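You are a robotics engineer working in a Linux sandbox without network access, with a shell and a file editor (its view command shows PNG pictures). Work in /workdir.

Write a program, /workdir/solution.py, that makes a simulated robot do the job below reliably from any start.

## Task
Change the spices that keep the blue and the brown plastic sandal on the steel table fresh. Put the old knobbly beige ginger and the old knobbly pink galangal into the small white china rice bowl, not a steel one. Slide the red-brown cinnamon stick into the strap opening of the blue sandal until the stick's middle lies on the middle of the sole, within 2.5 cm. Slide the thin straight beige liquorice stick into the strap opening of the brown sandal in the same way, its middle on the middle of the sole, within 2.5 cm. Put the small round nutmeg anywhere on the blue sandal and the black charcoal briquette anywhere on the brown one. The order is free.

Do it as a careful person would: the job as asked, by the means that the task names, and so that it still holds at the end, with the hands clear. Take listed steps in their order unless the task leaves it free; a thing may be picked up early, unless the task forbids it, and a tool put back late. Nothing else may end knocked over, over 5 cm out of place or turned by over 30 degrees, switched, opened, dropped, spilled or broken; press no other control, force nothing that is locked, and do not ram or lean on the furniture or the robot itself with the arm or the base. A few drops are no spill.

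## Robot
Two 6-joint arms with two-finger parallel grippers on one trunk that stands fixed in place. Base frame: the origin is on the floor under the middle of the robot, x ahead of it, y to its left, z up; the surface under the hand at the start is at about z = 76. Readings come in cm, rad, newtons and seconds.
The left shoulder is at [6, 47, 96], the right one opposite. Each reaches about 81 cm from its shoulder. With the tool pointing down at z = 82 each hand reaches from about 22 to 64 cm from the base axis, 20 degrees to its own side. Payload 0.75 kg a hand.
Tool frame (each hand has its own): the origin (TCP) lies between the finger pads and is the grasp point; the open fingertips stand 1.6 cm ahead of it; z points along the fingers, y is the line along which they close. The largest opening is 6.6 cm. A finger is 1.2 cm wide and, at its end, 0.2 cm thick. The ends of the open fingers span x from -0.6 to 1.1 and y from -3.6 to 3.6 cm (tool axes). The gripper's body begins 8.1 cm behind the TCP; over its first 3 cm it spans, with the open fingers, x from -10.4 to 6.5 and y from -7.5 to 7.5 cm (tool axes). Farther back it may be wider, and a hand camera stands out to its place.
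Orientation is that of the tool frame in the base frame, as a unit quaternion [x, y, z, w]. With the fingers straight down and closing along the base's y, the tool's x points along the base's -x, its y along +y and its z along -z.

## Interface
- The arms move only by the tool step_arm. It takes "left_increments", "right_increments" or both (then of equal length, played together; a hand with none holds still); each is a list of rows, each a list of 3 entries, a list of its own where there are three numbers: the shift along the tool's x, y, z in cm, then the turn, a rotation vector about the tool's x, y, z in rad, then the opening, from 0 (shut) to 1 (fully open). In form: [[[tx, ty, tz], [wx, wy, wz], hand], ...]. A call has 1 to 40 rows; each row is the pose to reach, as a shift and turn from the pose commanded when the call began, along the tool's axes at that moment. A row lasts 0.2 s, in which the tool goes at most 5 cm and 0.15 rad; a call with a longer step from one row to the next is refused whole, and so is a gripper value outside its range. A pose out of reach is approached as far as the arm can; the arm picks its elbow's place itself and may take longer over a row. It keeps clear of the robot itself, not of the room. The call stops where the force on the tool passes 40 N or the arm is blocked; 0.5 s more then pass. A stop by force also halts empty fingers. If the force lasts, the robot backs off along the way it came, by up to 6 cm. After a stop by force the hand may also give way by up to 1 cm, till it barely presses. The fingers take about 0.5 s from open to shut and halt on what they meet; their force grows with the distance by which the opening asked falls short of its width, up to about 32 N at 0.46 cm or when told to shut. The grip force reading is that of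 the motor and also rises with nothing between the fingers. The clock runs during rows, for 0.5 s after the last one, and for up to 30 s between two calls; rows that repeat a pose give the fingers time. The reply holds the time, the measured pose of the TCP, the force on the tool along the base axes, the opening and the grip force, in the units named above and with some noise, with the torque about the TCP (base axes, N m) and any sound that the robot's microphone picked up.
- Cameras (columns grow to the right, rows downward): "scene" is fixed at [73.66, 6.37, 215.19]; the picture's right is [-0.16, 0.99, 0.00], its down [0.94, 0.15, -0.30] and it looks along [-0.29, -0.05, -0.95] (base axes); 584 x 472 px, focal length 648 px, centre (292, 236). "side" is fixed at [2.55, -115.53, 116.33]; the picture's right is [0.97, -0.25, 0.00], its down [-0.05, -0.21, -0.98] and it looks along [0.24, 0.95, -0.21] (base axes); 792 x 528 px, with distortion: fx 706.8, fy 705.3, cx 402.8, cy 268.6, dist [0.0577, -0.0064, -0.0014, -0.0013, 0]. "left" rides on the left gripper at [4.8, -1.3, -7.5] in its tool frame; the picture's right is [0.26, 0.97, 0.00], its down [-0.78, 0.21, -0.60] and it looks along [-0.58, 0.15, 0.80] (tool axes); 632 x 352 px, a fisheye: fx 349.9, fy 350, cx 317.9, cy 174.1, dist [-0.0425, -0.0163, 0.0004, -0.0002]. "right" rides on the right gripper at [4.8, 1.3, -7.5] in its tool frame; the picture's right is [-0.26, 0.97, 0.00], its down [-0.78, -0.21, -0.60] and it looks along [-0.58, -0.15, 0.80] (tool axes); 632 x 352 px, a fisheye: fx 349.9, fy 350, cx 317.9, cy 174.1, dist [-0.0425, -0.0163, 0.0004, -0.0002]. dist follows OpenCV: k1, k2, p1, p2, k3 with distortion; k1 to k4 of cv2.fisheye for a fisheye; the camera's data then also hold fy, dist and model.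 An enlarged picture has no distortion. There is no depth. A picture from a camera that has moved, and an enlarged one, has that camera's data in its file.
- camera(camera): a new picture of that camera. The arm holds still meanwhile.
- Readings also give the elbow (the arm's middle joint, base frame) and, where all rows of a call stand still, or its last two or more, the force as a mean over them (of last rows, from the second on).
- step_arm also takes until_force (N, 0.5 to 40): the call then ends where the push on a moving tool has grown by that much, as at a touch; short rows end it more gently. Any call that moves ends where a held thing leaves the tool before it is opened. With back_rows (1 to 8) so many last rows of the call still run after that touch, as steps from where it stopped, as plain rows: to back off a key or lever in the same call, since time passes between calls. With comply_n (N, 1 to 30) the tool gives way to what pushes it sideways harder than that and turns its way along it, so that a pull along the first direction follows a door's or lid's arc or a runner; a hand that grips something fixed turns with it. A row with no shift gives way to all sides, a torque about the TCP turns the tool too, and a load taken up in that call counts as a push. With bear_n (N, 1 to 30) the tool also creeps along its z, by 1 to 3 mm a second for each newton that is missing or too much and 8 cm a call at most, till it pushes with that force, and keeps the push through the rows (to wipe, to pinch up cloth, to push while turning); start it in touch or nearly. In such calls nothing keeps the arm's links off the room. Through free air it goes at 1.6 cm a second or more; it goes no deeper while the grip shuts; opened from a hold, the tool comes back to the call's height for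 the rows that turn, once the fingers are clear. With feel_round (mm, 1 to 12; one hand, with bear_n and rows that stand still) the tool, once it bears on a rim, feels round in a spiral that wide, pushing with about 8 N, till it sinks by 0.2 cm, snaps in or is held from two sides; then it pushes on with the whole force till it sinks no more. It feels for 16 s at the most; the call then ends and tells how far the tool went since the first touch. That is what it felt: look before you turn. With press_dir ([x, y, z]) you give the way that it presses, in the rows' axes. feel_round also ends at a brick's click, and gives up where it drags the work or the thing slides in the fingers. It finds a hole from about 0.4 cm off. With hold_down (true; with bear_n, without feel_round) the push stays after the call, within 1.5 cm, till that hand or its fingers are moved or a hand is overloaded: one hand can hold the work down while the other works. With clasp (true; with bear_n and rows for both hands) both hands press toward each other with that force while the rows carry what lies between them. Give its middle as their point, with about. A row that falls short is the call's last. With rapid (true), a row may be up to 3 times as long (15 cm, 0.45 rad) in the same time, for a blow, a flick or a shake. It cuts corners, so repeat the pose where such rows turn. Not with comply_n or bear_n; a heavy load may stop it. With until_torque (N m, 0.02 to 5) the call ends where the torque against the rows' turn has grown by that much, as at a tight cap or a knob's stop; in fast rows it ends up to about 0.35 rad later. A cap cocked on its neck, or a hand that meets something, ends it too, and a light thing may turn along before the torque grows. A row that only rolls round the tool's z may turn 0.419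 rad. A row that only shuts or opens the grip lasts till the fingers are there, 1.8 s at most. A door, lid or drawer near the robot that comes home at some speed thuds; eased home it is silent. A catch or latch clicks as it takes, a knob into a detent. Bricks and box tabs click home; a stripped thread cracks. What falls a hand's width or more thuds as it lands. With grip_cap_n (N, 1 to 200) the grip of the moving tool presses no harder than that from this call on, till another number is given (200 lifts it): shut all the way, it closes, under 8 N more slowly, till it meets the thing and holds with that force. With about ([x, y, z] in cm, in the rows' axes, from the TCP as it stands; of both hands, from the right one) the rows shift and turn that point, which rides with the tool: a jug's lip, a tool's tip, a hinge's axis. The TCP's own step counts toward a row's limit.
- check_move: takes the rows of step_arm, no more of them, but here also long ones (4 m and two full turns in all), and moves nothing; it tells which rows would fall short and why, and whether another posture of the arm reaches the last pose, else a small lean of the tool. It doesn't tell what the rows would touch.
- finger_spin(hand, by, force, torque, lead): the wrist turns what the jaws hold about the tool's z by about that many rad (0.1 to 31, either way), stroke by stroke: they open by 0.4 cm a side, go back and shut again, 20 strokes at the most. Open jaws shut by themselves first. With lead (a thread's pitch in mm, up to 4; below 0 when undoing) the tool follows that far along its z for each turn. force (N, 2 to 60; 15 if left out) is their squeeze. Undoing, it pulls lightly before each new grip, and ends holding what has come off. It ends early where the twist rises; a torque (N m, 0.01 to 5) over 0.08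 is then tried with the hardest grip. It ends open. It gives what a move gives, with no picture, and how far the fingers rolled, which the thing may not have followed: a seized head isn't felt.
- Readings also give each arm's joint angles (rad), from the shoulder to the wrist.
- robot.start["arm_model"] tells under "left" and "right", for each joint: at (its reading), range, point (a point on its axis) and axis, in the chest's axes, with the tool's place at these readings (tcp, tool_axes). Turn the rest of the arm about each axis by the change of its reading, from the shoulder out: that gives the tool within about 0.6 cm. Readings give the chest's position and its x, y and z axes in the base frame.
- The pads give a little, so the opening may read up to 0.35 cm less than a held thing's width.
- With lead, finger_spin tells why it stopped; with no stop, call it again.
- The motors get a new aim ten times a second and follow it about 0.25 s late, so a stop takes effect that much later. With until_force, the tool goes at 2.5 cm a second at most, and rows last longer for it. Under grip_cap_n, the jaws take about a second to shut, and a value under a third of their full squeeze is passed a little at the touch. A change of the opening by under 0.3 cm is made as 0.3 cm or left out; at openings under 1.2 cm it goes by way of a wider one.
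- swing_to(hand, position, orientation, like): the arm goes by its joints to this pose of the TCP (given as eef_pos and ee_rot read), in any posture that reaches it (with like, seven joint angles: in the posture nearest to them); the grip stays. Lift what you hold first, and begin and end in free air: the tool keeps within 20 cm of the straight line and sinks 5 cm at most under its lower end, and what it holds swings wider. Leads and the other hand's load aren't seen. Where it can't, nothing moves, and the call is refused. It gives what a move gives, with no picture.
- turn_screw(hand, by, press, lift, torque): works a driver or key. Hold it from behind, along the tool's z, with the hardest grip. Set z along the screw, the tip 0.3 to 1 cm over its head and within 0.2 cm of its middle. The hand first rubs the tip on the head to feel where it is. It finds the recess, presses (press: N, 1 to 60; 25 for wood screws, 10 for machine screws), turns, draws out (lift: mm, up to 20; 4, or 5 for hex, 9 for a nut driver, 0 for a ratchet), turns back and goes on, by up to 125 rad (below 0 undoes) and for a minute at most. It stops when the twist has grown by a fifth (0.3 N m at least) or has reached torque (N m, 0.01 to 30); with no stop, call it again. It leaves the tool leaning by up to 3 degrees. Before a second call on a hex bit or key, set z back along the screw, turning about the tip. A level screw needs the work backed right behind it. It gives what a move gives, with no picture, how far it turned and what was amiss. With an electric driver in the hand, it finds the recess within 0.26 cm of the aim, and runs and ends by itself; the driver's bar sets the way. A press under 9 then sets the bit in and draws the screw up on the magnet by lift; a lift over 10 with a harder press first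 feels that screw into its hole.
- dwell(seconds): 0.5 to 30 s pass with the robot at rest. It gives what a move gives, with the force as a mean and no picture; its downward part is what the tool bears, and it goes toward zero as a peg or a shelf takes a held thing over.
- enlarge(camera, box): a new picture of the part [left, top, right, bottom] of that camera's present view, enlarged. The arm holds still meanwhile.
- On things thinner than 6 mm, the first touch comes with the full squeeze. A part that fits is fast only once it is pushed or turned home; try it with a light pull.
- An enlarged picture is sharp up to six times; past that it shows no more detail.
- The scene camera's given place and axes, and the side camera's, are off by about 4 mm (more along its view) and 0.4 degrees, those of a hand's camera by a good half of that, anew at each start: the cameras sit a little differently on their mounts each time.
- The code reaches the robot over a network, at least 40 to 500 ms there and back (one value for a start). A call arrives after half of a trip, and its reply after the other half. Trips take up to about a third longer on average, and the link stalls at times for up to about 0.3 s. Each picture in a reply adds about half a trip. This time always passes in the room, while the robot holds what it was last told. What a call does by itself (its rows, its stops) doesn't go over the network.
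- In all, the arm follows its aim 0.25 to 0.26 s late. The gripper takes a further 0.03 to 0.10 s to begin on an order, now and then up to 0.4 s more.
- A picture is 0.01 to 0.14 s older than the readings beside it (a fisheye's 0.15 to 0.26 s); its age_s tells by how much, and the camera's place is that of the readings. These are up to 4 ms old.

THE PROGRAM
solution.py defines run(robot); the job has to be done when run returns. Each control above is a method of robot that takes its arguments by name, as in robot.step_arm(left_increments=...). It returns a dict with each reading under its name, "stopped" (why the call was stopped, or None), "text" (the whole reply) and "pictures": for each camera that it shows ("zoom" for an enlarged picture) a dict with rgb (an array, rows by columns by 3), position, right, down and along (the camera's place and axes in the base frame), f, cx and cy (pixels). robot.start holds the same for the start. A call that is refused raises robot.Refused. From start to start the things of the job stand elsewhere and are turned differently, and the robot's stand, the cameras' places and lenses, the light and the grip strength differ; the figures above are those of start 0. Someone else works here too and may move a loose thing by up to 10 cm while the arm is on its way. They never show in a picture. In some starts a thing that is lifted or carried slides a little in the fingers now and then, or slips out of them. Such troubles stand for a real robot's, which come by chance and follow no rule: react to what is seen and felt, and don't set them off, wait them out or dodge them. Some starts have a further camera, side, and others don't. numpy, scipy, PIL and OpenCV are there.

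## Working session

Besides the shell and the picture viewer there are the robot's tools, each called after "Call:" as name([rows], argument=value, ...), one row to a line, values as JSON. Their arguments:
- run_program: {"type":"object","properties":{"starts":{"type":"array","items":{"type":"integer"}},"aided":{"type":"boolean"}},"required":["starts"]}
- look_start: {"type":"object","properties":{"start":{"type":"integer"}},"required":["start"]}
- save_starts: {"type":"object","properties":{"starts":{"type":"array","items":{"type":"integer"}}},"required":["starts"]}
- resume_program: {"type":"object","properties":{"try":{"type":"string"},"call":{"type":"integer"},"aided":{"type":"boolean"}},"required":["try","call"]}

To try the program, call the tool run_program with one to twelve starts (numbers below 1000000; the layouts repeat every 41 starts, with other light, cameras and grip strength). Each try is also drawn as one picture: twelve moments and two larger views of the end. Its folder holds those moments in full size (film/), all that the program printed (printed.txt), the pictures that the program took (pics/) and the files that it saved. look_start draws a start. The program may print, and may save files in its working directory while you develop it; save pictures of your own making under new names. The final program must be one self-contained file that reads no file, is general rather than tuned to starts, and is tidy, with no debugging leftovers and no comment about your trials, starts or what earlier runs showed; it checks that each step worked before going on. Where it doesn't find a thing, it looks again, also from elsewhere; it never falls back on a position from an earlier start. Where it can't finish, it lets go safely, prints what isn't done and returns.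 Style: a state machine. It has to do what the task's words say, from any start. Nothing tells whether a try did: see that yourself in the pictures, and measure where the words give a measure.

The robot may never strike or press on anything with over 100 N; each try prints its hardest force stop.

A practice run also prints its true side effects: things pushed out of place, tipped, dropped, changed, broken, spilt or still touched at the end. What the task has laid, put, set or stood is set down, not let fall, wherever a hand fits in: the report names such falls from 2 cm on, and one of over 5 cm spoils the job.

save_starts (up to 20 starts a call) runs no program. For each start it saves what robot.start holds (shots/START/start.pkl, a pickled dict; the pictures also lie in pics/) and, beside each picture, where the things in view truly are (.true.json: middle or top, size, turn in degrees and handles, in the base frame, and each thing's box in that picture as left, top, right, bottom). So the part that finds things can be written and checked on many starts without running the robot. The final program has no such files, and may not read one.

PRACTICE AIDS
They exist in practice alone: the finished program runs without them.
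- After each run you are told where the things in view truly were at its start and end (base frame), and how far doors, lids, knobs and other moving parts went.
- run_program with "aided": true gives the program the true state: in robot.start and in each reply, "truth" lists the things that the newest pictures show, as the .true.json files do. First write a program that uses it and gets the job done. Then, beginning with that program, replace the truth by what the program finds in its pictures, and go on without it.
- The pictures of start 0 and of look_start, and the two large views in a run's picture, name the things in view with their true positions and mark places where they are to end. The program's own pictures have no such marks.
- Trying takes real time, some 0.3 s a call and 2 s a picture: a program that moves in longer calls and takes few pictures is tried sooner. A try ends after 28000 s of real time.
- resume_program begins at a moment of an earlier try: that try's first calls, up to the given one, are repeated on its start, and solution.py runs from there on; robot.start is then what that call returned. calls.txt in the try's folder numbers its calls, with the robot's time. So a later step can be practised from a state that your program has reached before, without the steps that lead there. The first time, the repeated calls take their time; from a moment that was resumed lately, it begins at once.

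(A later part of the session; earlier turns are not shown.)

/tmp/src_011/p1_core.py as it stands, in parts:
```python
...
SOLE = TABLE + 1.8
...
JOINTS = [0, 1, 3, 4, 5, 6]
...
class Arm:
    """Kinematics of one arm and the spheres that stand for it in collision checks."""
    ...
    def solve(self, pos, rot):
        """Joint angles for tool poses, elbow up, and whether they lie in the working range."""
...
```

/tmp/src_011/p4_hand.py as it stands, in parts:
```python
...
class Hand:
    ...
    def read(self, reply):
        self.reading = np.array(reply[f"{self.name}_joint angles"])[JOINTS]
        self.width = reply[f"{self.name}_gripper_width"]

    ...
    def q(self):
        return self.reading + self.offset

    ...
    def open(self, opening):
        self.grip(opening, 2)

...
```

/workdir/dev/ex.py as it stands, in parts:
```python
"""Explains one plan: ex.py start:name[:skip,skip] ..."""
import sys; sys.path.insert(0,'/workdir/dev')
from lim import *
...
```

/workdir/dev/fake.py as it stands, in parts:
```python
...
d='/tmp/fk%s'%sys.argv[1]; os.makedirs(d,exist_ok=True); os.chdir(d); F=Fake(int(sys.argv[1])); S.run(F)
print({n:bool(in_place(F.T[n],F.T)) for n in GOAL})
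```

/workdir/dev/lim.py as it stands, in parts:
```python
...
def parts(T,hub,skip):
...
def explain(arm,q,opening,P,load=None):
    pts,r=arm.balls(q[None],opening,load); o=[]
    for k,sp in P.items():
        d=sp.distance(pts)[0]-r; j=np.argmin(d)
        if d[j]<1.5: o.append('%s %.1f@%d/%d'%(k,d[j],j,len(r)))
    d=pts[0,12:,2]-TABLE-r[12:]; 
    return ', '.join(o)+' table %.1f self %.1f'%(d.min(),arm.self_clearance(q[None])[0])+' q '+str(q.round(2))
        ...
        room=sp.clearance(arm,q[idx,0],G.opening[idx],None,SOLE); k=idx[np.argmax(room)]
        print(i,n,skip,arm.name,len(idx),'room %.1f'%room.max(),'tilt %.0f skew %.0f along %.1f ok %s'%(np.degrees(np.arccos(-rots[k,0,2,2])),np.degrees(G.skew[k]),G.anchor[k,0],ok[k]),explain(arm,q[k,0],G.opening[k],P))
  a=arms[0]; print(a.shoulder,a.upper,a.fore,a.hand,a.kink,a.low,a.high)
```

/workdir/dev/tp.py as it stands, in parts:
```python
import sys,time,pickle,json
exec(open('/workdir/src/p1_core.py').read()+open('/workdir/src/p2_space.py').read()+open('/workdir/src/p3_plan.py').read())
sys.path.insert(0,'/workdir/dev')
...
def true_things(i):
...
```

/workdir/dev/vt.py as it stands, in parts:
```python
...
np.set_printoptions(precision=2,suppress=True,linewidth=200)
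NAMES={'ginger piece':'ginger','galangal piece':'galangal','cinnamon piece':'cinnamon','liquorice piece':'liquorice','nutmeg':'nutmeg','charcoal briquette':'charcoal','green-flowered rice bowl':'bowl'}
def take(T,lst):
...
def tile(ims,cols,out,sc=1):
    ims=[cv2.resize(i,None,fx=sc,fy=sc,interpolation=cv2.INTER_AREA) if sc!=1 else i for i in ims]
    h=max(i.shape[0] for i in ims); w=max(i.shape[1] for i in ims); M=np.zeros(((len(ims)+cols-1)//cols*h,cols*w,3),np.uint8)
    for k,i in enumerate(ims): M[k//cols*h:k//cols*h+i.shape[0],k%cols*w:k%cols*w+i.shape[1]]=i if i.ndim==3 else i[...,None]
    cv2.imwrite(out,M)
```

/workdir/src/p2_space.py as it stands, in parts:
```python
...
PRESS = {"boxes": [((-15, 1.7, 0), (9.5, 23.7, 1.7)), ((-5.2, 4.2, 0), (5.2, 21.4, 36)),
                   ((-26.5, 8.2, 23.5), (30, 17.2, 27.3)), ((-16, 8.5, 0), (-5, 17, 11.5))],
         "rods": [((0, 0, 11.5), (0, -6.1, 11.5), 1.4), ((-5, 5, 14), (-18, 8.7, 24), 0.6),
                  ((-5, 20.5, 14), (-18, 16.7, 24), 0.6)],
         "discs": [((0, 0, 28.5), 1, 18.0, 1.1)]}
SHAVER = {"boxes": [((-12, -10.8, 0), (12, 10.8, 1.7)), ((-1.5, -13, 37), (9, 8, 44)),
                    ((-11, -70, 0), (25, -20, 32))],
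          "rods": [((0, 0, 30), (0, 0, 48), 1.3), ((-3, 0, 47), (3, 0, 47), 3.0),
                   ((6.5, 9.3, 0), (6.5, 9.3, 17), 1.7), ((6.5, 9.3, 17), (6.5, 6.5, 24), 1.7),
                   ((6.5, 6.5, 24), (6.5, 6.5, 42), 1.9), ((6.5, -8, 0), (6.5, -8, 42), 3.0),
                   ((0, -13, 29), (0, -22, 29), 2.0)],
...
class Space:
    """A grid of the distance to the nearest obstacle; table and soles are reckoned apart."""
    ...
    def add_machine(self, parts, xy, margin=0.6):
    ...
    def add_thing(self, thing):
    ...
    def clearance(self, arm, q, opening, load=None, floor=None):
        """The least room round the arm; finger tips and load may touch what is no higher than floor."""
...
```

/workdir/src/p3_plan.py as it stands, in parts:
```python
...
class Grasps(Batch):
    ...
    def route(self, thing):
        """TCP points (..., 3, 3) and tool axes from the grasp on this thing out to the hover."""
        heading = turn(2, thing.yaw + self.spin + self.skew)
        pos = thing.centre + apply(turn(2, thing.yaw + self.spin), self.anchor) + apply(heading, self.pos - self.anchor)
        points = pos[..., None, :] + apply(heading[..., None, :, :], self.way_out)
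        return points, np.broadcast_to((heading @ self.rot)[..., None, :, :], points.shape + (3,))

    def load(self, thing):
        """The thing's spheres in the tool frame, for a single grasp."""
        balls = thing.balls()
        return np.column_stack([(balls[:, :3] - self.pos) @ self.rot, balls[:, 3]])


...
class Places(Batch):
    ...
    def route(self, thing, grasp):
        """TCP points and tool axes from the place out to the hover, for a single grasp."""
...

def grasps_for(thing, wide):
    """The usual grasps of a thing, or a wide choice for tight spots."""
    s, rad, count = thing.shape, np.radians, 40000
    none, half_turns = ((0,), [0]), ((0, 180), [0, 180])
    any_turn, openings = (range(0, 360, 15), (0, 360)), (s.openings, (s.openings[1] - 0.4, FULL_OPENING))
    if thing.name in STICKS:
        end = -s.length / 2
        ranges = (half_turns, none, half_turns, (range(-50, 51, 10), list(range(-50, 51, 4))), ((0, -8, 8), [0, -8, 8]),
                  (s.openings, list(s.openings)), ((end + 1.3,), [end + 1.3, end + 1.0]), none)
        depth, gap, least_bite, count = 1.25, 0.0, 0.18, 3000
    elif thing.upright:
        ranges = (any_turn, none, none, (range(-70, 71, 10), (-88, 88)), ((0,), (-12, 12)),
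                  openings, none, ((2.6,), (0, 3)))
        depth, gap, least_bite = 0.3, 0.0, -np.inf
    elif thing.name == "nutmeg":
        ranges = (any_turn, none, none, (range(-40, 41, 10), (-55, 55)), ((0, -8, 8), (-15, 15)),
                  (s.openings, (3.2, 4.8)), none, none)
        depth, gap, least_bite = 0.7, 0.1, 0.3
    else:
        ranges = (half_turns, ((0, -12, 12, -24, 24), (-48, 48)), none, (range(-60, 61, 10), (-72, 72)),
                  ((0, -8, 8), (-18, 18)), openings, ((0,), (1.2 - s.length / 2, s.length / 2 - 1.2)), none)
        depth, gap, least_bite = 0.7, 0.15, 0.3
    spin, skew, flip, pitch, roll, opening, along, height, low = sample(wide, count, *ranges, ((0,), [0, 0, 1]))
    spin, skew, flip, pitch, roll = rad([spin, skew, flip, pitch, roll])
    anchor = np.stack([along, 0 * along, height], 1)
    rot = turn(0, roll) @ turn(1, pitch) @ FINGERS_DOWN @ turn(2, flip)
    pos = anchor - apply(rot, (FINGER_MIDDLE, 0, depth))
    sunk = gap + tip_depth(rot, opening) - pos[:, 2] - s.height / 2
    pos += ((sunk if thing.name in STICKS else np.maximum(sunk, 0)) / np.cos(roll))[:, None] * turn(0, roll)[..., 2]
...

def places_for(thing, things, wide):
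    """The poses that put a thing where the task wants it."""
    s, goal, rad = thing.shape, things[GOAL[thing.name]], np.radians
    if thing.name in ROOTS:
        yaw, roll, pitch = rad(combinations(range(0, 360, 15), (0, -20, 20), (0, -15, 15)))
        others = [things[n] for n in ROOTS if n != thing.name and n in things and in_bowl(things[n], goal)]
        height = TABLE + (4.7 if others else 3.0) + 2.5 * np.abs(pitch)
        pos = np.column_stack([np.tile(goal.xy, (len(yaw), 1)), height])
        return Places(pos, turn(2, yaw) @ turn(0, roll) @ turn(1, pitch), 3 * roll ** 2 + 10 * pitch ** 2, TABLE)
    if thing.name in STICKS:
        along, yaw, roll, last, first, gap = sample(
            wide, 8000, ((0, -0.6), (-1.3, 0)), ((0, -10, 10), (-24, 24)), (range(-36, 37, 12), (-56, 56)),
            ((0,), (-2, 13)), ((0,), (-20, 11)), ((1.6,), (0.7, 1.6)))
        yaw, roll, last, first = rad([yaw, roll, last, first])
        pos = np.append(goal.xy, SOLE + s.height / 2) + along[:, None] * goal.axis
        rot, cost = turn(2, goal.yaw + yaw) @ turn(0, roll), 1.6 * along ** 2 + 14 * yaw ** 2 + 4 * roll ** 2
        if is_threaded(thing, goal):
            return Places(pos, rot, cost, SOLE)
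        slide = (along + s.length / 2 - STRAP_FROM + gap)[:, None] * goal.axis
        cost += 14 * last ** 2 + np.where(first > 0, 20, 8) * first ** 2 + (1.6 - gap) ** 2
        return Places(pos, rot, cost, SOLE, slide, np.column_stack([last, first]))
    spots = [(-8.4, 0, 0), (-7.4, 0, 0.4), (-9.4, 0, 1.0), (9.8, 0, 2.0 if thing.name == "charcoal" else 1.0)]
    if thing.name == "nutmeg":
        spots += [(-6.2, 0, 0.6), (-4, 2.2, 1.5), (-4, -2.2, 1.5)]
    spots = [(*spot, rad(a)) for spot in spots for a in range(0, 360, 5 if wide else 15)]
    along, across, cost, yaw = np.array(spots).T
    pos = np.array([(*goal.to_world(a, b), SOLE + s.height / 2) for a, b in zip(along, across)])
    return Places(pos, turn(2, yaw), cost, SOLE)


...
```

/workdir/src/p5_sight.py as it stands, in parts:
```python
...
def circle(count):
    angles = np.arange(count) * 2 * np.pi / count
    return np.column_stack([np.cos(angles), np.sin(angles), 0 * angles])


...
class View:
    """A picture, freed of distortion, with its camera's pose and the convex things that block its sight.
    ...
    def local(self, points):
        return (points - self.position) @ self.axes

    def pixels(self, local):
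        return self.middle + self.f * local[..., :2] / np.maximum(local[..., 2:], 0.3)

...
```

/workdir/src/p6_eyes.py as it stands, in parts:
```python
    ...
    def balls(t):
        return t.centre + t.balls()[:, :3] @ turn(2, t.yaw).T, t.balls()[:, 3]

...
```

```bash
cd /workdir; sed -i 's/in_place(F.T\[n\],F.T)/in_place(F.T[n],F.T,2.5)/' dev/fake.py; python dev/sm.py runs/012_*; python - <<'E'
import cv2,numpy as np,glob
ims=[cv2.imread(f'/workdir/runs/012_start{i}/film.png')[600:1000,60:580] for i in(6,12,14,26)]
cv2.imwrite('/workdir/view/a.png',np.vstack([np.hstack(ims[:2]),np.hstack(ims[2:])]))
E
```

```text
012_start12 scals | 19 gal:l14.0 aigckps | 47 gin:l3.1 aigckps | 76 liq:l10.0 aigckps | 101 cin:r0.7 aigckps | 127 nut:r0.0 aigckps | 152 cha:l2.7 aigckps | 179 cha:FINISHED 
    moved: 
    sticks [[-0.1, 0.0], [0.4, -0.3]] belief [[-0.2, 0.1], [0.6, -0.3]] on sole [-3.8, -3.7] bowl [0.2, 0.5]
012_start14 scals | 18 gal:l2.3 aigckps | 42 gin:r12.3* aigckps | 67 gin:l0.1 aigckps | 90 liq:l2.1 aigckps | 117 cin:r9.5 aigckps | 148 nut:r1.6 aigckps | 175 cha:l0.2 aigckps | 200 cha:FINISHED 
    moved: 
    sticks [[-0.2, -0.2], [-1.0, 0.1]] belief [[-0.5, 0.1], [-0.6, -0.0]] on sole [-3.2, -3.3] bowl [0.5, 1.1]
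012_start26 scals | 20 gal:r6.9* ais | 32 gal:r6.9* aigckps | 62 gal:l2.7 aigckps | 87 gin:r4.7 aigckps | 118 liq:r3.3 aigckps | 151 cin:r3.5 aigckps | 184 nut:r1.4 aigckps | 215 cha:r0.9 aigckps | 248 cha:FINISHED 
    moved: 
    sticks [[-0.7, -0.2], [-0.2, -0.0]] belief [[-0.8, -0.4], [0.0, -0.1]] on sole [-3.0, -3.2] bowl [0.3, 1.6]
012_start6 scals | 19 gal:l11.6 aigckps | 46 gin:r6.9* aigckps | 67 gin:l2.7 aigckps | 93 liq:l7.2 aigckps | 125 cin:r0.4 aigckps | 153 nut:r0.0 aigckps | 178 cha:l2.0 aigckps | 206 cha:FINISHED 
    moved: 
    sticks [[-0.7, 0.5], [-0.2, -0.1]] belief [[-0.6, 0.6], [-0.1, -0.0]] on sole [-3.4, -3.6] bowl [0.6, 1.7]
```

View /workdir/view/a.png

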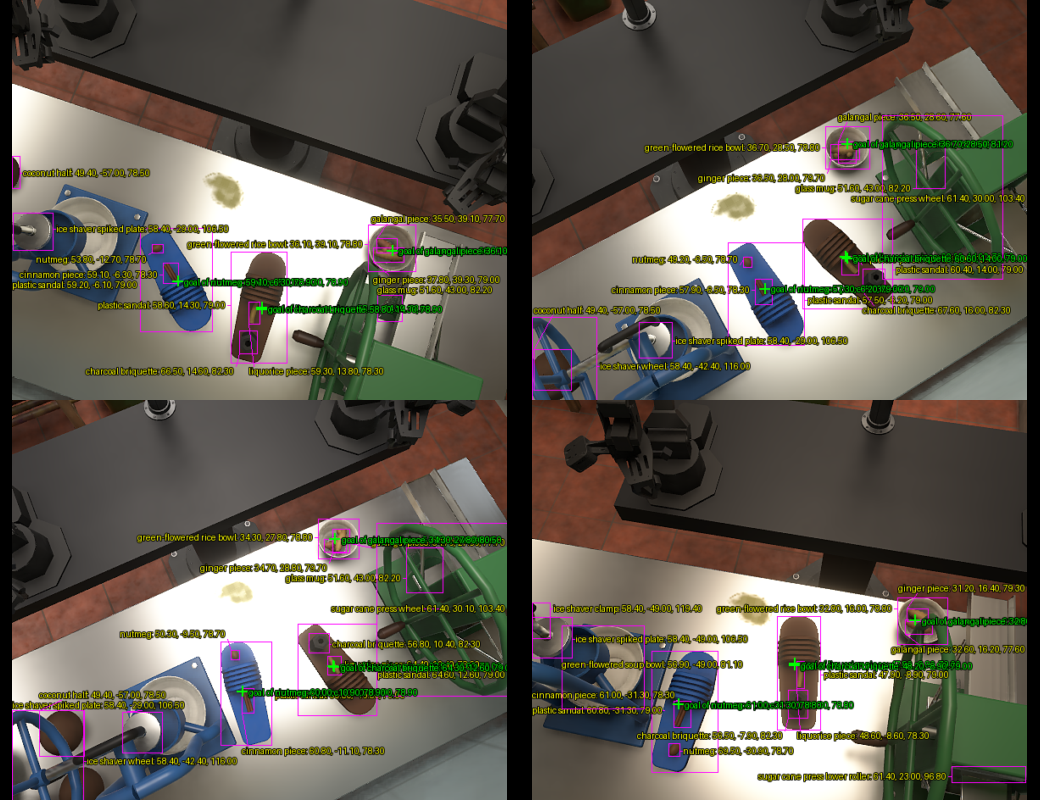

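```bash
cd /workdir; cat > /tmp/t4.py <<'E'
import sys; sys.path.insert(0,'/workdir/dev')
from ex import *
src=open('/workdir/src/p3_plan.py').read()
f=src[src.index('def grasps_for'):src.index('def places_for')].replace('(-18, 18)','(-50, 50)').replace('40000','400000').replace('(-48, 48)','(-60, 60)').replace('(s.openings[1] - 0.4, FULL','(3.4, FULL')
exec(f)
i,n=9,'galangal'
for skip in([],['charcoal']):
    s=load(i); arms=[Arm(h,s) for h in('left','right')]; T,hub=true_things(i); skip=skip+[n]
    sp=Space(0); sp.add_machine(PRESS,hub); sp.add_machine(SHAVER,hub+(-3,-59.3))
    for m,t in T.items():
        if m not in skip: sp.add_thing(t)
    P=parts(T,hub,skip); G=grasps_for(T[n],True)
    roll=np.degrees(np.arcsin(np.abs(G.rot[:,2,1])))
    for arm in arms:
        pts,rots=G.route(T[n]); q,ok=arm.solve(pts[:,0],rots[:,0])
        idx=np.flatnonzero(ok); room=sp.clearance(arm,q[idx],G.opening[idx],None,SOLE)
        for r in(18,30,50):
          m=roll[idx]<r
          if m.any():
            j=np.flatnonzero(m)[np.argmax(room[m])]; k=idx[j]
            print(skip,arm.name,r,'room %.1f'%room[j],'tilt %.0f roll %.0f skew %.0f along %.1f open %.1f'%(np.degrees(np.arccos(-rots[k,0,2,2])),roll[k],np.degrees(G.skew[k]),G.anchor[k,0],G.opening[k]),explain(arm,q[k],G.opening[k],P))
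E
python /tmp/t4.py; python - <<'E'
import sys; sys.path.insert(0,'/workdir/dev')
exec(open('/workdir/dev/vt.py').read())
ims=[]
for i in range(31):
    s=geo.load(i)
    if 'side' in s['pictures']:
        p=s['pictures']['side']; a=Arm('right',s); q=np.array(s['right_joint angles'])[JOINTS]
        c,r=a.balls(q[None],6.6); v=View(p); L=v.local(c[0]); uv=v.pixels(L); m=uv[28:46].mean(0).astype(int)
        k=3; im=cv2.resize(np.ascontiguousarray(p['rgb'][...,::-1]),None,fx=k,fy=k,interpolation=cv2.INTER_CUBIC); im=np.uint8(255*(im/255.)**.6)
        for u,l,rr in list(zip(uv,L,r))[28:48]: cv2.circle(im,tuple(int(x) for x in (u+.5)*k),int(rr*v.f/l[2]*k),(0,255,0),1)
        ims.append(im[max(m[1]*k-250,0):m[1]*k+250,max(m[0]*k-280,0):m[0]*k+280])
    if len(ims)==4: break
tile(ims,2,'/workdir/view/a.png')
E
```

```text
['galangal'] left 18 room -1.5 tilt 48 roll 14 skew -31 along -1.4 open 5.0 press boxes2 0.2@52/56, press rods0 -1.5@33/56, press discs0 -0.1@48/56, charcoal -0.3@39/56, brown sandal -1.4@23/56 table 3.1 self 5.7 q [ 0.78  1.16  0.72 -0.69  0.61  0.61]
['galangal'] left 30 room -1.5 tilt 48 roll 14 skew -31 along -1.4 open 5.0 press boxes2 0.2@52/56, press rods0 -1.5@33/56, press discs0 -0.1@48/56, charcoal -0.3@39/56, brown sandal -1.4@23/56 table 3.1 self 5.7 q [ 0.78  1.16  0.72 -0.69  0.61  0.61]
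['galangal'] left 50 room -1.5 tilt 48 roll 14 skew -31 along -1.4 open 5.0 press boxes2 0.2@52/56, press rods0 -1.5@33/56, press discs0 -0.1@48/56, charcoal -0.3@39/56, brown sandal -1.4@23/56 table 3.1 self 5.7 q [ 0.78  1.16  0.72 -0.69  0.61  0.61]
['galangal'] right 18 room -1.0 tilt 53 roll 12 skew 34 along -1.8 open 6.5 brown sandal -1.0@40/56 table 2.8 self 5.7 q [ 0.69  1.18  0.72  0.27  0.32 -0.06]
['galangal'] right 30 room -1.0 tilt 53 roll 12 skew 34 along -1.8 open 6.5 brown sandal -1.0@40/56 table 2.8 self 5.7 q [ 0.69  1.18  0.72  0.27  0.32 -0.06]
['galangal'] right 50 room -1.0 tilt 53 roll 12 skew 34 along -1.8 open 6.5 brown sandal -1.0@40/56 table 2.8 self 5.7 q [ 0.69  1.18  0.72  0.27  0.32 -0.06]
['charcoal', 'galangal'] left 18 room -0.5 tilt 49 roll 17 skew -1 along 1.8 open 3.6 press boxes2 0.8@52/56, press rods0 0.4@40/56, press discs0 0.6@48/56, brown sandal -0.5@45/56 table 2.3 self 5.7 q [ 0.79  1.14  0.79 -0.79  0.6  -1.66]
['charcoal', 'galangal'] left 30 room -0.5 tilt 49 roll 17 skew -1 along 1.8 open 3.6 press boxes2 0.8@52/56, press rods0 0.4@40/56, press discs0 0.6@48/56, brown sandal -0.5@45/56 table 2.3 self 5.7 q [ 0.79  1.14  0.79 -0.79  0.6  -1.66]
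['charcoal', 'galangal'] left 50 room -0.5 tilt 49 roll 17 skew -1 along 1.8 open 3.6 press boxes2 0.8@52/56, press rods0 0.4@40/56, press discs0 0.6@48/56, brown sandal -0.5@45/56 table 2.3 self 5.7 q [ 0.79  1.14  0.79 -0.79  0.6  -1.66]
['charcoal', 'galangal'] right 18 room -1.0 tilt 53 roll 12 skew 34 along -1.8 open 6.5 brown sandal -1.0@40/56 table 2.8 self 5.7 q [ 0.69  1.18  0.72  0.27  0.32 -0.06]
['charcoal', 'galangal'] right 30 room -1.0 tilt 53 roll 12 skew 34 along -1.8 open 6.5 brown sandal -1.0@40/56 table 2.8 self 5.7 q [ 0.69  1.18  0.72  0.27  0.32 -0.06]
['charcoal', 'galangal'] right 50 room -1.0 tilt 53 roll 12 skew 34 along -1.8 open 6.5 brown sandal -1.0@40/56 table 2.8 self 5.7 q [ 0.69  1.18  0.72  0.27  0.32 -0.06]
```

View /workdir/view/a.png

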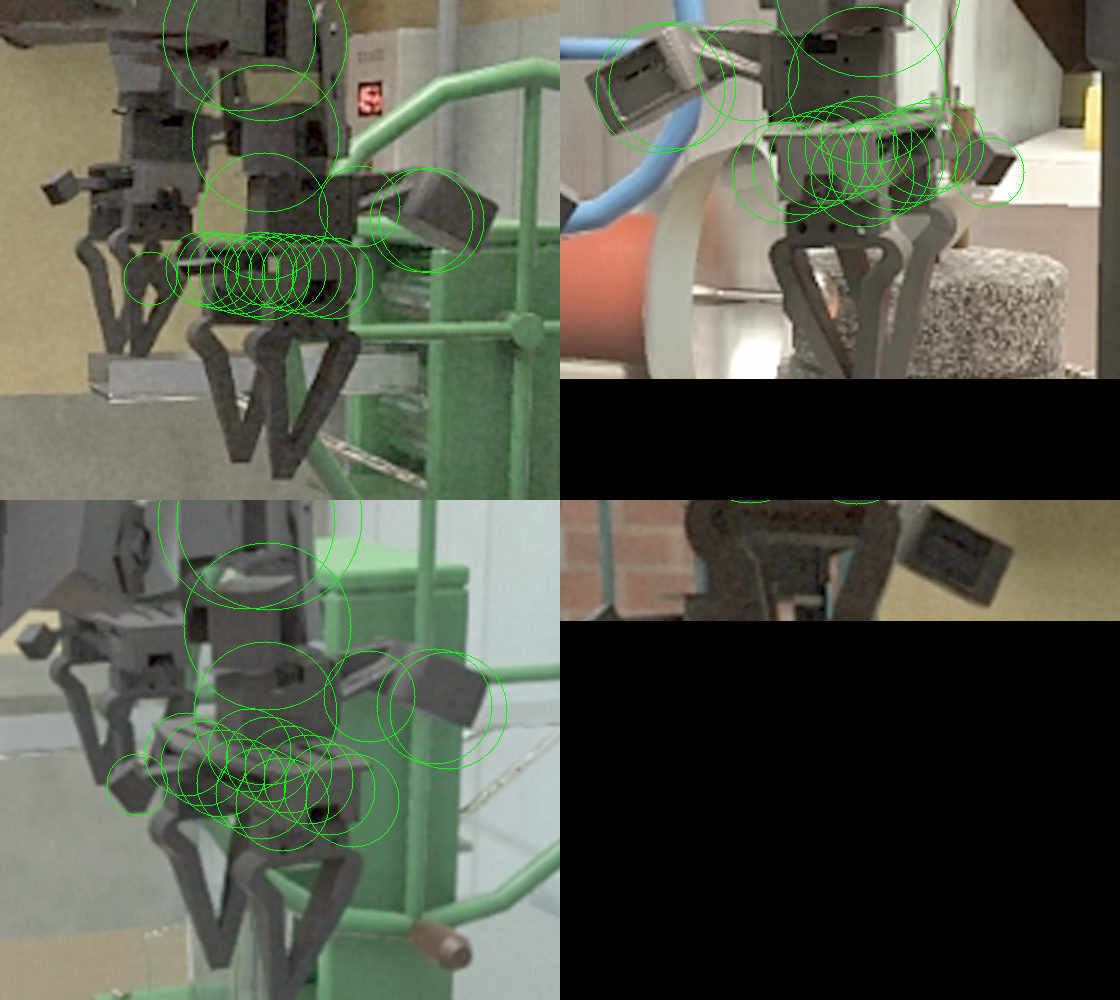

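Call:
run_program(starts=[7,8,10,13,18,19], aided=true)

```text
start 7: the program ran to its end; ended at 395 s after 175 calls; force stops 0; side effects: none; picture: runs/013_start7/film.png
truly, at the start (base frame, cm): ginger piece middle [44.0, -13.0, 78.8], turned 180.0 degrees; green-flowered rice bowl middle [37.3, 33.0, 78.8], turned -152.0 degrees; galangal piece middle [44.0, 3.7, 78.9], turned 180.0 degrees; cinnamon piece middle [37.1, -34.6, 76.5], turned -180.0 degrees; plastic sandal middle [51.3, -13.0, 79.0], turned 0.0 degrees; liquorice piece middle [32.9, -9.7, 76.5], turned 180.0 degrees; plastic sandal middle [51.3, 4.0, 79.0], turned 0.0 degrees; nutmeg middle [37.6, -3.7, 76.9], turned 165.0 degrees; charcoal briquette middle [54.2, 14.9, 80.5], turned 49.0 degrees; ice shaver spiked plate middle [58.4, -39.0, 106.5], turned to 0.0 degrees (shut 0.0, open 360.0); sugar cane press wheel middle [61.4, 20.0, 103.4], turned to 0.0 degrees (shut 0.0, open 360.0); ice shaver clamp middle [58.4, -39.0, 119.4], slid to 0.0 (shut 0.0, open 8.5); sugar cane press upper roller middle [61.4, 33.0, 105.5], turned to 0.0 degrees (shut 0.0, open 360.0); green-flowered soup bowl middle [56.9, -39.0, 81.1], turned 90.0 degrees; sugar cane press lower roller middle [61.4, 33.0, 96.8], turned to -0.0 degrees (shut 0.0, open 360.0); glass mug middle [51.6, 33.0, 82.2], turned -180.0 degrees
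truly, at the end (base frame, cm): ginger piece middle [37.3, 33.9, 79.7], turned -125.0 degrees; green-flowered rice bowl middle [37.3, 33.0, 78.8], turned -152.0 degrees; galangal piece middle [37.6, 32.8, 77.7], turned -162.0 degrees; cinnamon piece middle [51.4, -13.4, 78.3], turned 179.0 degrees; plastic sandal middle [51.2, -13.2, 79.0], turned 0.0 degrees; liquorice piece middle [51.4, 4.1, 78.3], turned -179.0 degrees; plastic sandal middle [51.2, 3.8, 79.0], turned 0.0 degrees; nutmeg middle [42.8, -13.4, 78.7], turned 166.0 degrees; charcoal briquette middle [42.9, 4.3, 82.3], turned 0.0 degrees; ice shaver spiked plate middle [58.4, -39.0, 106.5], turned to 0.0 degrees (shut 0.0, open 360.0); glass mug middle [51.6, 33.0, 82.2], turned -180.0 degrees; ice shaver wheel middle [58.4, -52.4, 116.0], turned to 0.0 degrees (shut 0.0, open 360.0); ice shaver clamp middle [58.4, -39.0, 119.4], slid to 0.0 (shut 0.0, open 8.5); sugar cane press upper roller middle [61.4, 33.0, 105.5], turned to 0.0 degrees (shut 0.0, open 360.0); sugar cane press lower roller middle [61.4, 33.0, 96.8], turned to -0.0 degrees (shut 0.0, open 360.0); green-flowered soup bowl middle [56.9, -39.0, 81.1], turned 90.0 degrees
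truly, parts that move: ice shaver spiked plate turns from 0 (shut) to 360 (open) degrees: 0 at the start, 0 to 0 on the way, 0 at the end; sugar cane press wheel turns from 0 (shut) to 360 (open) degrees: 0 at the start, 0 to 0 on the way, 0 at the end; ice shaver clamp slides from 0 (shut) to 85 (open) mm: 0 at the start, 0 to 0 on the way, 0 at the end; sugar cane press upper roller turns from 0 (shut) to 360 (open) degrees: 0 at the start, 0 to 0 on the way, 0 at the end; sugar cane press lower roller turns from 0 (shut) to 360 (open) degrees: -0 at the start, -0 to -0 on the way, -0 at the end; ice shaver wheel turns from 0 (shut) to 360 (open) degrees: 0 at the start, 0 to 0 on the way, 0 at the end
all six things are in place

start 8: the program ran to its end; ended at 368 s after 178 calls; force stops 0; side effects: none; picture: runs/013_start8/film.png
truly, at the start (base frame, cm): ginger piece middle [49.3, -30.5, 78.8], turned -162.0 degrees; green-flowered rice bowl middle [36.0, 9.2, 78.8], turned -85.0 degrees; galangal piece middle [45.7, -7.1, 78.9], turned -180.0 degrees; cinnamon piece middle [39.6, -46.8, 76.5], turned -180.0 degrees; plastic sandal middle [56.2, -28.3, 79.0], turned 18.0 degrees; liquorice piece middle [40.6, -16.0, 76.5], turned 180.0 degrees; plastic sandal middle [53.0, -6.7, 79.0], turned 0.0 degrees; nutmeg middle [33.6, -24.6, 76.9], turned 30.0 degrees; charcoal briquette middle [52.0, 3.0, 80.5], turned 109.0 degrees; ice shaver spiked plate middle [63.4, -49.0, 106.5], turned to 0.0 degrees (shut 0.0, open 360.0); sugar cane press wheel middle [66.4, 10.0, 103.4], turned to 0.0 degrees (shut 0.0, open 360.0); ice shaver clamp middle [63.4, -49.0, 119.4], slid to 0.0 (shut 0.0, open 8.5); glass mug middle [56.6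, 23.0, 82.2], turned -180.0 degrees; sugar cane press lower roller middle [66.4, 23.0, 96.8], turned to -0.0 degrees (shut 0.0, open 360.0); sugar cane press upper roller middle [66.4, 23.0, 105.5], turned to 0.0 degrees (shut 0.0, open 360.0); green-flowered soup bowl middle [61.9, -49.0, 81.1], turned 90.0 degrees
truly, at the end (base frame, cm): ginger piece middle [34.4, 9.9, 78.8], turned -116.0 degrees; green-flowered rice bowl middle [36.0, 9.2, 78.8], turned -85.0 degrees; galangal piece middle [36.4, 9.2, 77.7], turned -121.0 degrees; cinnamon piece middle [56.5, -28.6, 78.3], turned -162.0 degrees; plastic sandal middle [56.3, -28.4, 79.0], turned 18.0 degrees; liquorice piece middle [53.6, -7.1, 78.3], turned -2.0 degrees; plastic sandal middle [52.9, -6.8, 79.0], turned 1.0 degrees; nutmeg middle [48.1, -31.3, 78.7], turned 28.0 degrees; charcoal briquette middle [44.0, -6.8, 82.3], turned 94.0 degrees; ice shaver spiked plate middle [63.4, -49.0, 106.5], turned to 0.0 degrees (shut 0.0, open 360.0); ice shaver clamp middle [63.4, -49.0, 119.4], slid to 0.0 (shut 0.0, open 8.5); green-flowered soup bowl middle [61.9, -49.0, 81.1], turned 90.0 degrees; glass mug middle [56.6, 23.0, 82.2], turned -180.0 degrees
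truly, parts that move: ice shaver spiked plate turns from 0 (shut) to 360 (open) degrees: 0 at the start, 0 to 0 on the way, 0 at the end; sugar cane press wheel turns from 0 (shut) to 360 (open) degrees: 0 at the start, 0 to 0 on the way, 0 at the end; ice shaver clamp slides from 0 (shut) to 85 (open) mm: 0 at the start, 0 to 0 on the way, 0 at the end; sugar cane press lower roller turns from 0 (shut) to 360 (open) degrees: -0 at the start, -0 to -0 on the way, -0 at the end; sugar cane press upper roller turns from 0 (shut) to 360 (open) degrees: 0 at the start, 0 to 0 on the way, 0 at the end; ice shaver wheel turns from 0 (shut) to 360 (open) degrees: 0 at the start, 0 to 0 on the way, 0 at the end
all six things are in place

start 10: the program ran to its end; ended at 455 s after 214 calls; force stops 0; side effects: none; picture: runs/013_start10/film.png
truly, at the start (base frame, cm): ginger piece middle [52.3, -8.4, 78.8], turned -171.0 degrees; green-flowered rice bowl middle [37.0, 27.9, 78.8], turned 97.0 degrees; galangal piece middle [57.2, 8.9, 78.9], turned -116.0 degrees; cinnamon piece middle [36.5, -20.6, 76.5], turned -180.0 degrees; plastic sandal middle [59.4, -7.3, 79.0], turned 9.0 degrees; liquorice piece middle [29.8, -4.4, 76.5], turned 180.0 degrees; plastic sandal middle [60.1, 15.5, 79.0], turned 64.0 degrees; nutmeg middle [28.3, -9.0, 76.9], turned -138.0 degrees; charcoal briquette middle [40.8, 13.1, 80.5], turned -169.0 degrees; ice shaver spiked plate middle [58.4, -29.0, 106.5], turned to 0.0 degrees (shut 0.0, open 360.0); green-flowered soup bowl middle [56.9, -29.0, 81.1], turned 90.0 degrees; ice shaver clamp middle [58.4, -29.0, 119.4], slid to 0.0 (shut 0.0, open 8.5); sugar cane press wheel middle [61.4, 30.0, 103.4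], turned to 0.0 degrees (shut 0.0, open 360.0); ice shaver wheel middle [58.4, -42.4, 116.0], turned to 0.0 degrees (shut 0.0, open 360.0); sugar cane press upper roller middle [61.4, 43.0, 105.5], turned to 0.0 degrees (shut 0.0, open 360.0); sugar cane press lower roller middle [61.4, 43.0, 96.8], turned to -0.0 degrees (shut 0.0, open 360.0)
truly, at the end (base frame, cm): ginger piece middle [38.2, 27.4, 79.7], turned -142.0 degrees; green-flowered rice bowl middle [37.0, 27.9, 78.8], turned 98.0 degrees; galangal piece middle [37.1, 28.3, 77.7], turned -47.0 degrees; cinnamon piece middle [59.3, -7.6, 78.3], turned -170.0 degrees; plastic sandal middle [59.3, -7.8, 79.0], turned 10.0 degrees; liquorice piece middle [60.0, 15.4, 78.3], turned 62.0 degrees; plastic sandal middle [59.9, 15.6, 79.0], turned 64.0 degrees; nutmeg middle [51.6, -9.3, 78.7], turned 24.0 degrees; charcoal briquette middle [55.9, 8.2, 82.3], turned -59.0 degrees; glass mug middle [51.6, 43.0, 82.2], turned -180.0 degrees; ice shaver wheel middle [58.4, -42.4, 116.0], turned to 0.0 degrees (shut 0.0, open 360.0); ice shaver spiked plate middle [58.4, -29.0, 106.5], turned to 0.0 degrees (shut 0.0, open 360.0); sugar cane press lower roller middle [61.4, 43.0, 96.8], turned to -0.0 degrees (shut 0.0, open 360.0); coconut half middle [49.4, -57.0, 78.5], turned 90.0 degrees; sugar cane press wheel middle [61.4, 30.0, 103.4], turned to 0.0 degrees (shut 0.0, open 360.0); ice shaver clamp middle [58.4, -29.0, 119.4], slid to 0.0 (shut 0.0, open 8.5)
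truly, parts that move: ice shaver spiked plate turns from 0 (shut) to 360 (open) degrees: 0 at the start, 0 to 0 on the way, 0 at the end; ice shaver clamp slides from 0 (shut) to 85 (open) mm: 0 at the start, 0 to 0 on the way, 0 at the end; sugar cane press wheel turns from 0 (shut) to 360 (open) degrees: 0 at the start, 0 to 0 on the way, 0 at the end; ice shaver wheel turns from 0 (shut) to 360 (open) degrees: 0 at the start, 0 to 0 on the way, 0 at the end; sugar cane press upper roller turns from 0 (shut) to 360 (open) degrees: 0 at the start, 0 to 0 on the way, 0 at the end; sugar cane press lower roller turns from 0 (shut) to 360 (open) degrees: -0 at the start, -0 to -0 on the way, -0 at the end
all six things are in place

start 13: the program ran to its end; ended at 538 s after 229 calls; force stops 3, the hardest at 40 N; side effects: none; picture: runs/013_start13/film.png
truly, at the start (base frame, cm): ginger piece middle [44.0, -3.0, 78.8], turned 180.0 degrees; green-flowered rice bowl middle [34.4, 36.2, 78.8], turned -144.0 degrees; galangal piece middle [65.9, 11.9, 78.9], turned -59.0 degrees; cinnamon piece middle [37.5, -29.0, 76.5], turned -180.0 degrees; plastic sandal middle [51.3, -3.0, 79.0], turned 0.0 degrees; liquorice piece middle [29.5, 0.5, 76.5], turned 180.0 degrees; plastic sandal middle [61.9, 17.9, 79.0], turned 121.0 degrees; nutmeg middle [34.6, -19.7, 76.9], turned -43.0 degrees; charcoal briquette middle [40.8, 17.1, 80.5], turned -161.0 degrees; ice shaver spiked plate middle [58.4, -29.0, 106.5], turned to 0.0 degrees (shut 0.0, open 360.0); sugar cane press wheel middle [61.4, 30.0, 103.4], turned to 0.0 degrees (shut 0.0, open 360.0); green-flowered soup bowl middle [56.9, -29.0, 81.1], turned 90.0 degrees; ice shaver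 clamp middle [58.4, -29.0, 119.4], slid to 0.0 (shut 0.0, open 8.5); sugar cane press upper roller middle [61.4, 43.0, 105.5], turned to 0.0 degrees (shut 0.0, open 360.0); sugar cane press lower roller middle [61.4, 43.0, 96.8], turned to -0.0 degrees (shut 0.0, open 360.0); glass mug middle [51.6, 43.0, 82.2], turned -180.0 degrees
truly, at the end (base frame, cm): ginger piece middle [33.6, 37.0, 79.6], turned -111.0 degrees; green-flowered rice bowl middle [34.4, 36.2, 78.8], turned -144.0 degrees; galangal piece middle [34.6, 36.4, 77.6], turned 6.0 degrees; cinnamon piece middle [51.5, -3.0, 78.3], turned -178.0 degrees; plastic sandal middle [51.2, -3.4, 79.0], turned 1.0 degrees; liquorice piece middle [61.9, 17.8, 78.3], turned 126.0 degrees; plastic sandal middle [61.7, 17.9, 79.0], turned 121.0 degrees; nutmeg middle [43.1, -3.4, 78.7], turned 124.0 degrees; charcoal briquette middle [66.4, 10.6, 82.3], turned 123.0 degrees; glass mug middle [51.6, 43.0, 82.2], turned -180.0 degrees; ice shaver wheel middle [58.4, -42.4, 116.0], turned to 0.0 degrees (shut 0.0, open 360.0); ice shaver spiked plate middle [58.4, -29.0, 106.5], turned to 0.0 degrees (shut 0.0, open 360.0); sugar cane press upper roller middle [61.4, 43.0, 105.5], turned to 0.0 degrees (shut 0.0, open 360.0); sugar cane press lower roller middle [61.4, 43.0, 96.8], turned to -0.0 degrees (shut 0.0, open 360.0); coconut half middle [49.4, -57.0, 78.5], turned 90.0 degrees; sugar cane press wheel middle [61.4, 30.0, 103.4], turned to 0.0 degrees (shut 0.0, open 360.0)
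truly, parts that move: ice shaver spiked plate turns from 0 (shut) to 360 (open) degrees: 0 at the start, 0 to 0 on the way, 0 at the end; sugar cane press wheel turns from 0 (shut) to 360 (open) degrees: 0 at the start, 0 to 0 on the way, 0 at the end; ice shaver clamp slides from 0 (shut) to 85 (open) mm: 0 at the start, 0 to 0 on the way, 0 at the end; sugar cane press upper roller turns from 0 (shut) to 360 (open) degrees: 0 at the start, 0 to 0 on the way, 0 at the end; sugar cane press lower roller turns from 0 (shut) to 360 (open) degrees: -0 at the start, -0 to -0 on the way, -0 at the end; ice shaver wheel turns from 0 (shut) to 360 (open) degrees: 0 at the start, 0 to 0 on the way, 0 at the end
all six things are in place

start 18: the program ran to its end; ended at 471 s after 220 calls; force stops 0; side effects: none; picture: runs/013_start18/film.png
truly, at the start (base frame, cm): ginger piece middle [61.3, -19.0, 78.8], turned -173.0 degrees; green-flowered rice bowl middle [41.0, 26.8, 78.8], turned -20.0 degrees; galangal piece middle [54.9, -3.3, 78.9], turned 175.0 degrees; cinnamon piece middle [44.7, -40.2, 76.5], turned -180.0 degrees; plastic sandal middle [68.4, -18.1, 79.0], turned 7.0 degrees; liquorice piece middle [42.6, -7.5, 76.5], turned 180.0 degrees; plastic sandal middle [62.1, -3.6, 79.0], turned -5.0 degrees; nutmeg middle [40.4, -19.5, 76.9], turned 10.0 degrees; charcoal briquette middle [56.4, 7.7, 80.5], turned -152.0 degrees; sugar cane press wheel middle [66.4, 15.0, 103.4], turned to 0.0 degrees (shut 0.0, open 360.0); ice shaver spiked plate middle [63.4, -44.0, 106.5], turned to 0.0 degrees (shut 0.0, open 360.0); glass mug middle [56.6, 28.0, 82.2], turned -180.0 degrees; sugar cane press upper roller middle [66.4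, 28.0, 105.5], turned to 0.0 degrees (shut 0.0, open 360.0); sugar cane press lower roller middle [66.4, 28.0, 96.8], turned to -0.0 degrees (shut 0.0, open 360.0); ice shaver clamp middle [63.4, -44.0, 119.4], slid to 0.0 (shut 0.0, open 8.5); green-flowered soup bowl middle [61.9, -44.0, 81.1], turned 90.0 degrees
truly, at the end (base frame, cm): ginger piece middle [42.4, 25.8, 79.0], turned 41.0 degrees; green-flowered rice bowl middle [40.9, 26.9, 78.8], turned -21.0 degrees; galangal piece middle [41.1, 26.9, 77.8], turned -147.0 degrees; cinnamon piece middle [68.4, -18.0, 78.3], turned -174.0 degrees; plastic sandal middle [68.4, -17.9, 79.0], turned 7.0 degrees; liquorice piece middle [62.1, -3.5, 78.3], turned 178.0 degrees; plastic sandal middle [62.1, -3.7, 79.0], turned -5.0 degrees; nutmeg middle [60.3, -19.0, 78.7], turned -157.0 degrees; charcoal briquette middle [53.7, -2.6, 82.3], turned 172.0 degrees; ice shaver spiked plate middle [63.4, -44.0, 106.5], turned to 0.0 degrees (shut 0.0, open 360.0); ice shaver clamp middle [63.4, -44.0, 119.4], slid to 0.0 (shut 0.0, open 8.5); glass mug middle [56.6, 28.0, 82.2], turned -180.0 degrees; green-flowered soup bowl middle [61.9, -44.0, 81.1], turned 90.0 degrees; sugar cane press upper roller middle [66.4, 28.0, 105.5], turned to 0.0 degrees (shut 0.0, open 360.0); sugar cane press lower roller middle [66.4, 28.0, 96.8], turned to -0.0 degrees (shut 0.0, open 360.0)
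truly, parts that move: sugar cane press wheel turns from 0 (shut) to 360 (open) degrees: 0 at the start, 0 to 0 on the way, 0 at the end; ice shaver spiked plate turns from 0 (shut) to 360 (open) degrees: 0 at the start, 0 to 0 on the way, 0 at the end; sugar cane press upper roller turns from 0 (shut) to 360 (open) degrees: 0 at the start, 0 to 0 on the way, 0 at the end; sugar cane press lower roller turns from 0 (shut) to 360 (open) degrees: -0 at the start, -0 to -0 on the way, -0 at the end; ice shaver clamp slides from 0 (shut) to 85 (open) mm: 0 at the start, 0 to 0 on the way, 0 at the end; ice shaver wheel turns from 0 (shut) to 360 (open) degrees: 0 at the start, 0 to 0 on the way, 0 at the end
all six things are in place

start 19: the program ran to its end; ended at 388 s after 180 calls; force stops 0; side effects: none; picture: runs/013_start19/film.png
truly, at the start (base frame, cm): ginger piece middle [44.9, -21.7, 78.8], turned -163.0 degrees; green-flowered rice bowl middle [33.1, 23.3, 78.8], turned -57.0 degrees; galangal piece middle [44.0, 3.7, 78.9], turned 180.0 degrees; cinnamon piece middle [30.4, -24.5, 76.5], turned -180.0 degrees; plastic sandal middle [51.8, -19.5, 79.0], turned 17.0 degrees; liquorice piece middle [32.6, -10.0, 76.5], turned 180.0 degrees; plastic sandal middle [51.3, 4.0, 79.0], turned 0.0 degrees; nutmeg middle [28.6, -13.6, 76.9], turned 119.0 degrees; charcoal briquette middle [58.1, 17.9, 80.5], turned -4.0 degrees; ice shaver spiked plate middle [58.4, -39.0, 106.5], turned to 0.0 degrees (shut 0.0, open 360.0); sugar cane press wheel middle [61.4, 20.0, 103.4], turned to 0.0 degrees (shut 0.0, open 360.0); ice shaver clamp middle [58.4, -39.0, 119.4], slid to 0.0 (shut 0.0, open 8.5); sugar cane press upper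 roller middle [61.4, 33.0, 105.5], turned to 0.0 degrees (shut 0.0, open 360.0); sugar cane press lower roller middle [61.4, 33.0, 96.8], turned to -0.0 degrees (shut 0.0, open 360.0); glass mug middle [51.6, 33.0, 82.2], turned -180.0 degrees; green-flowered soup bowl middle [56.9, -39.0, 81.1], turned 90.0 degrees
truly, at the end (base frame, cm): ginger piece middle [32.5, 22.4, 79.7], turned 118.0 degrees; green-flowered rice bowl middle [33.1, 23.3, 78.8], turned -57.0 degrees; galangal piece middle [32.9, 24.0, 77.7], turned 43.0 degrees; cinnamon piece middle [51.4, -20.0, 78.3], turned 16.0 degrees; plastic sandal middle [51.8, -19.7, 79.0], turned 17.0 degrees; liquorice piece middle [51.8, 4.2, 78.3], turned -2.0 degrees; plastic sandal middle [51.3, 4.0, 79.0], turned 0.0 degrees; nutmeg middle [43.9, -22.4, 78.7], turned 123.0 degrees; charcoal briquette middle [42.0, 3.7, 82.3], turned -37.0 degrees; ice shaver spiked plate middle [58.4, -39.0, 106.5], turned to 0.0 degrees (shut 0.0, open 360.0); glass mug middle [51.6, 33.0, 82.2], turned -180.0 degrees; ice shaver clamp middle [58.4, -39.0, 119.4], slid to 0.0 (shut 0.0, open 8.5); sugar cane press upper roller middle [61.4, 33.0, 105.5], turned to 0.0 degrees (shut 0.0, open 360.0); sugar cane press lower roller middle [61.4, 33.0, 96.8], turned to -0.0 degrees (shut 0.0, open 360.0); green-flowered soup bowl middle [56.9, -39.0, 81.1], turned 90.0 degrees; sugar cane press wheel middle [61.4, 20.0, 103.4], turned to 0.0 degrees (shut 0.0, open 360.0)
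truly, parts that move: ice shaver spiked plate turns from 0 (shut) to 360 (open) degrees: 0 at the start, 0 to 0 on the way, 0 at the end; sugar cane press wheel turns from 0 (shut) to 360 (open) degrees: 0 at the start, 0 to 0 on the way, 0 at the end; ice shaver clamp slides from 0 (shut) to 85 (open) mm: 0 at the start, 0 to 0 on the way, 0 at the end; sugar cane press upper roller turns from 0 (shut) to 360 (open) degrees: 0 at the start, 0 to 0 on the way, 0 at the end; sugar cane press lower roller turns from 0 (shut) to 360 (open) degrees: -0 at the start, -0 to -0 on the way, -0 at the end; ice shaver wheel turns from 0 (shut) to 360 (open) degrees: 0 at the start, 0 to 0 on the way, 0 at the end
place interrupted: stopped in row 2 (right hand): the held thing left the tool; the commanded pose is now the measured one
all six things are in place
```

```bash
cd /workdir; ls; ls src dev; wc -l src/* solution.py; ls runs | tail -30
```

```text
dev
pics
runs
shots
solution.py
src
start0
view
dev:
a2.py
build.sh
col.py
data.py
e1.py
e2.py
e3.py
ex.py
explib.py
fake.py
geo.py
hard.py
inhand.py
lg.py
lim.py
m.py
mont.py
ov.py
ov2.py
rp.py
rv.py
shim.py
sm.py
st.py
sub.py
tp.py
truth_eyes.py
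vr.py
vt.py

src:
p1_core.py
p2_space.py
p3_plan.py
p4_hand.py
p5_sight.py
p6_eyes.py
p7_job.py
   244 src/p1_core.py
   277 src/p2_space.py
   340 src/p3_plan.py
   185 src/p4_hand.py
   338 src/p5_sight.py
   285 src/p6_eyes.py
   383 src/p7_job.py
  2114 solution.py
  4166 total
006_start3
006_start4
006_start5
006_start7
006_start8
007_start20
008_start10
008_start20
008_start22
009_start20
010_start0
010_start1
010_start2
010_start4
011_start11
011_start15
011_start16
011_start17
011_start3
011_start5
012_start12
012_start14
012_start26
012_start6
013_start10
013_start13
013_start18
013_start19
013_start7
013_start8
```

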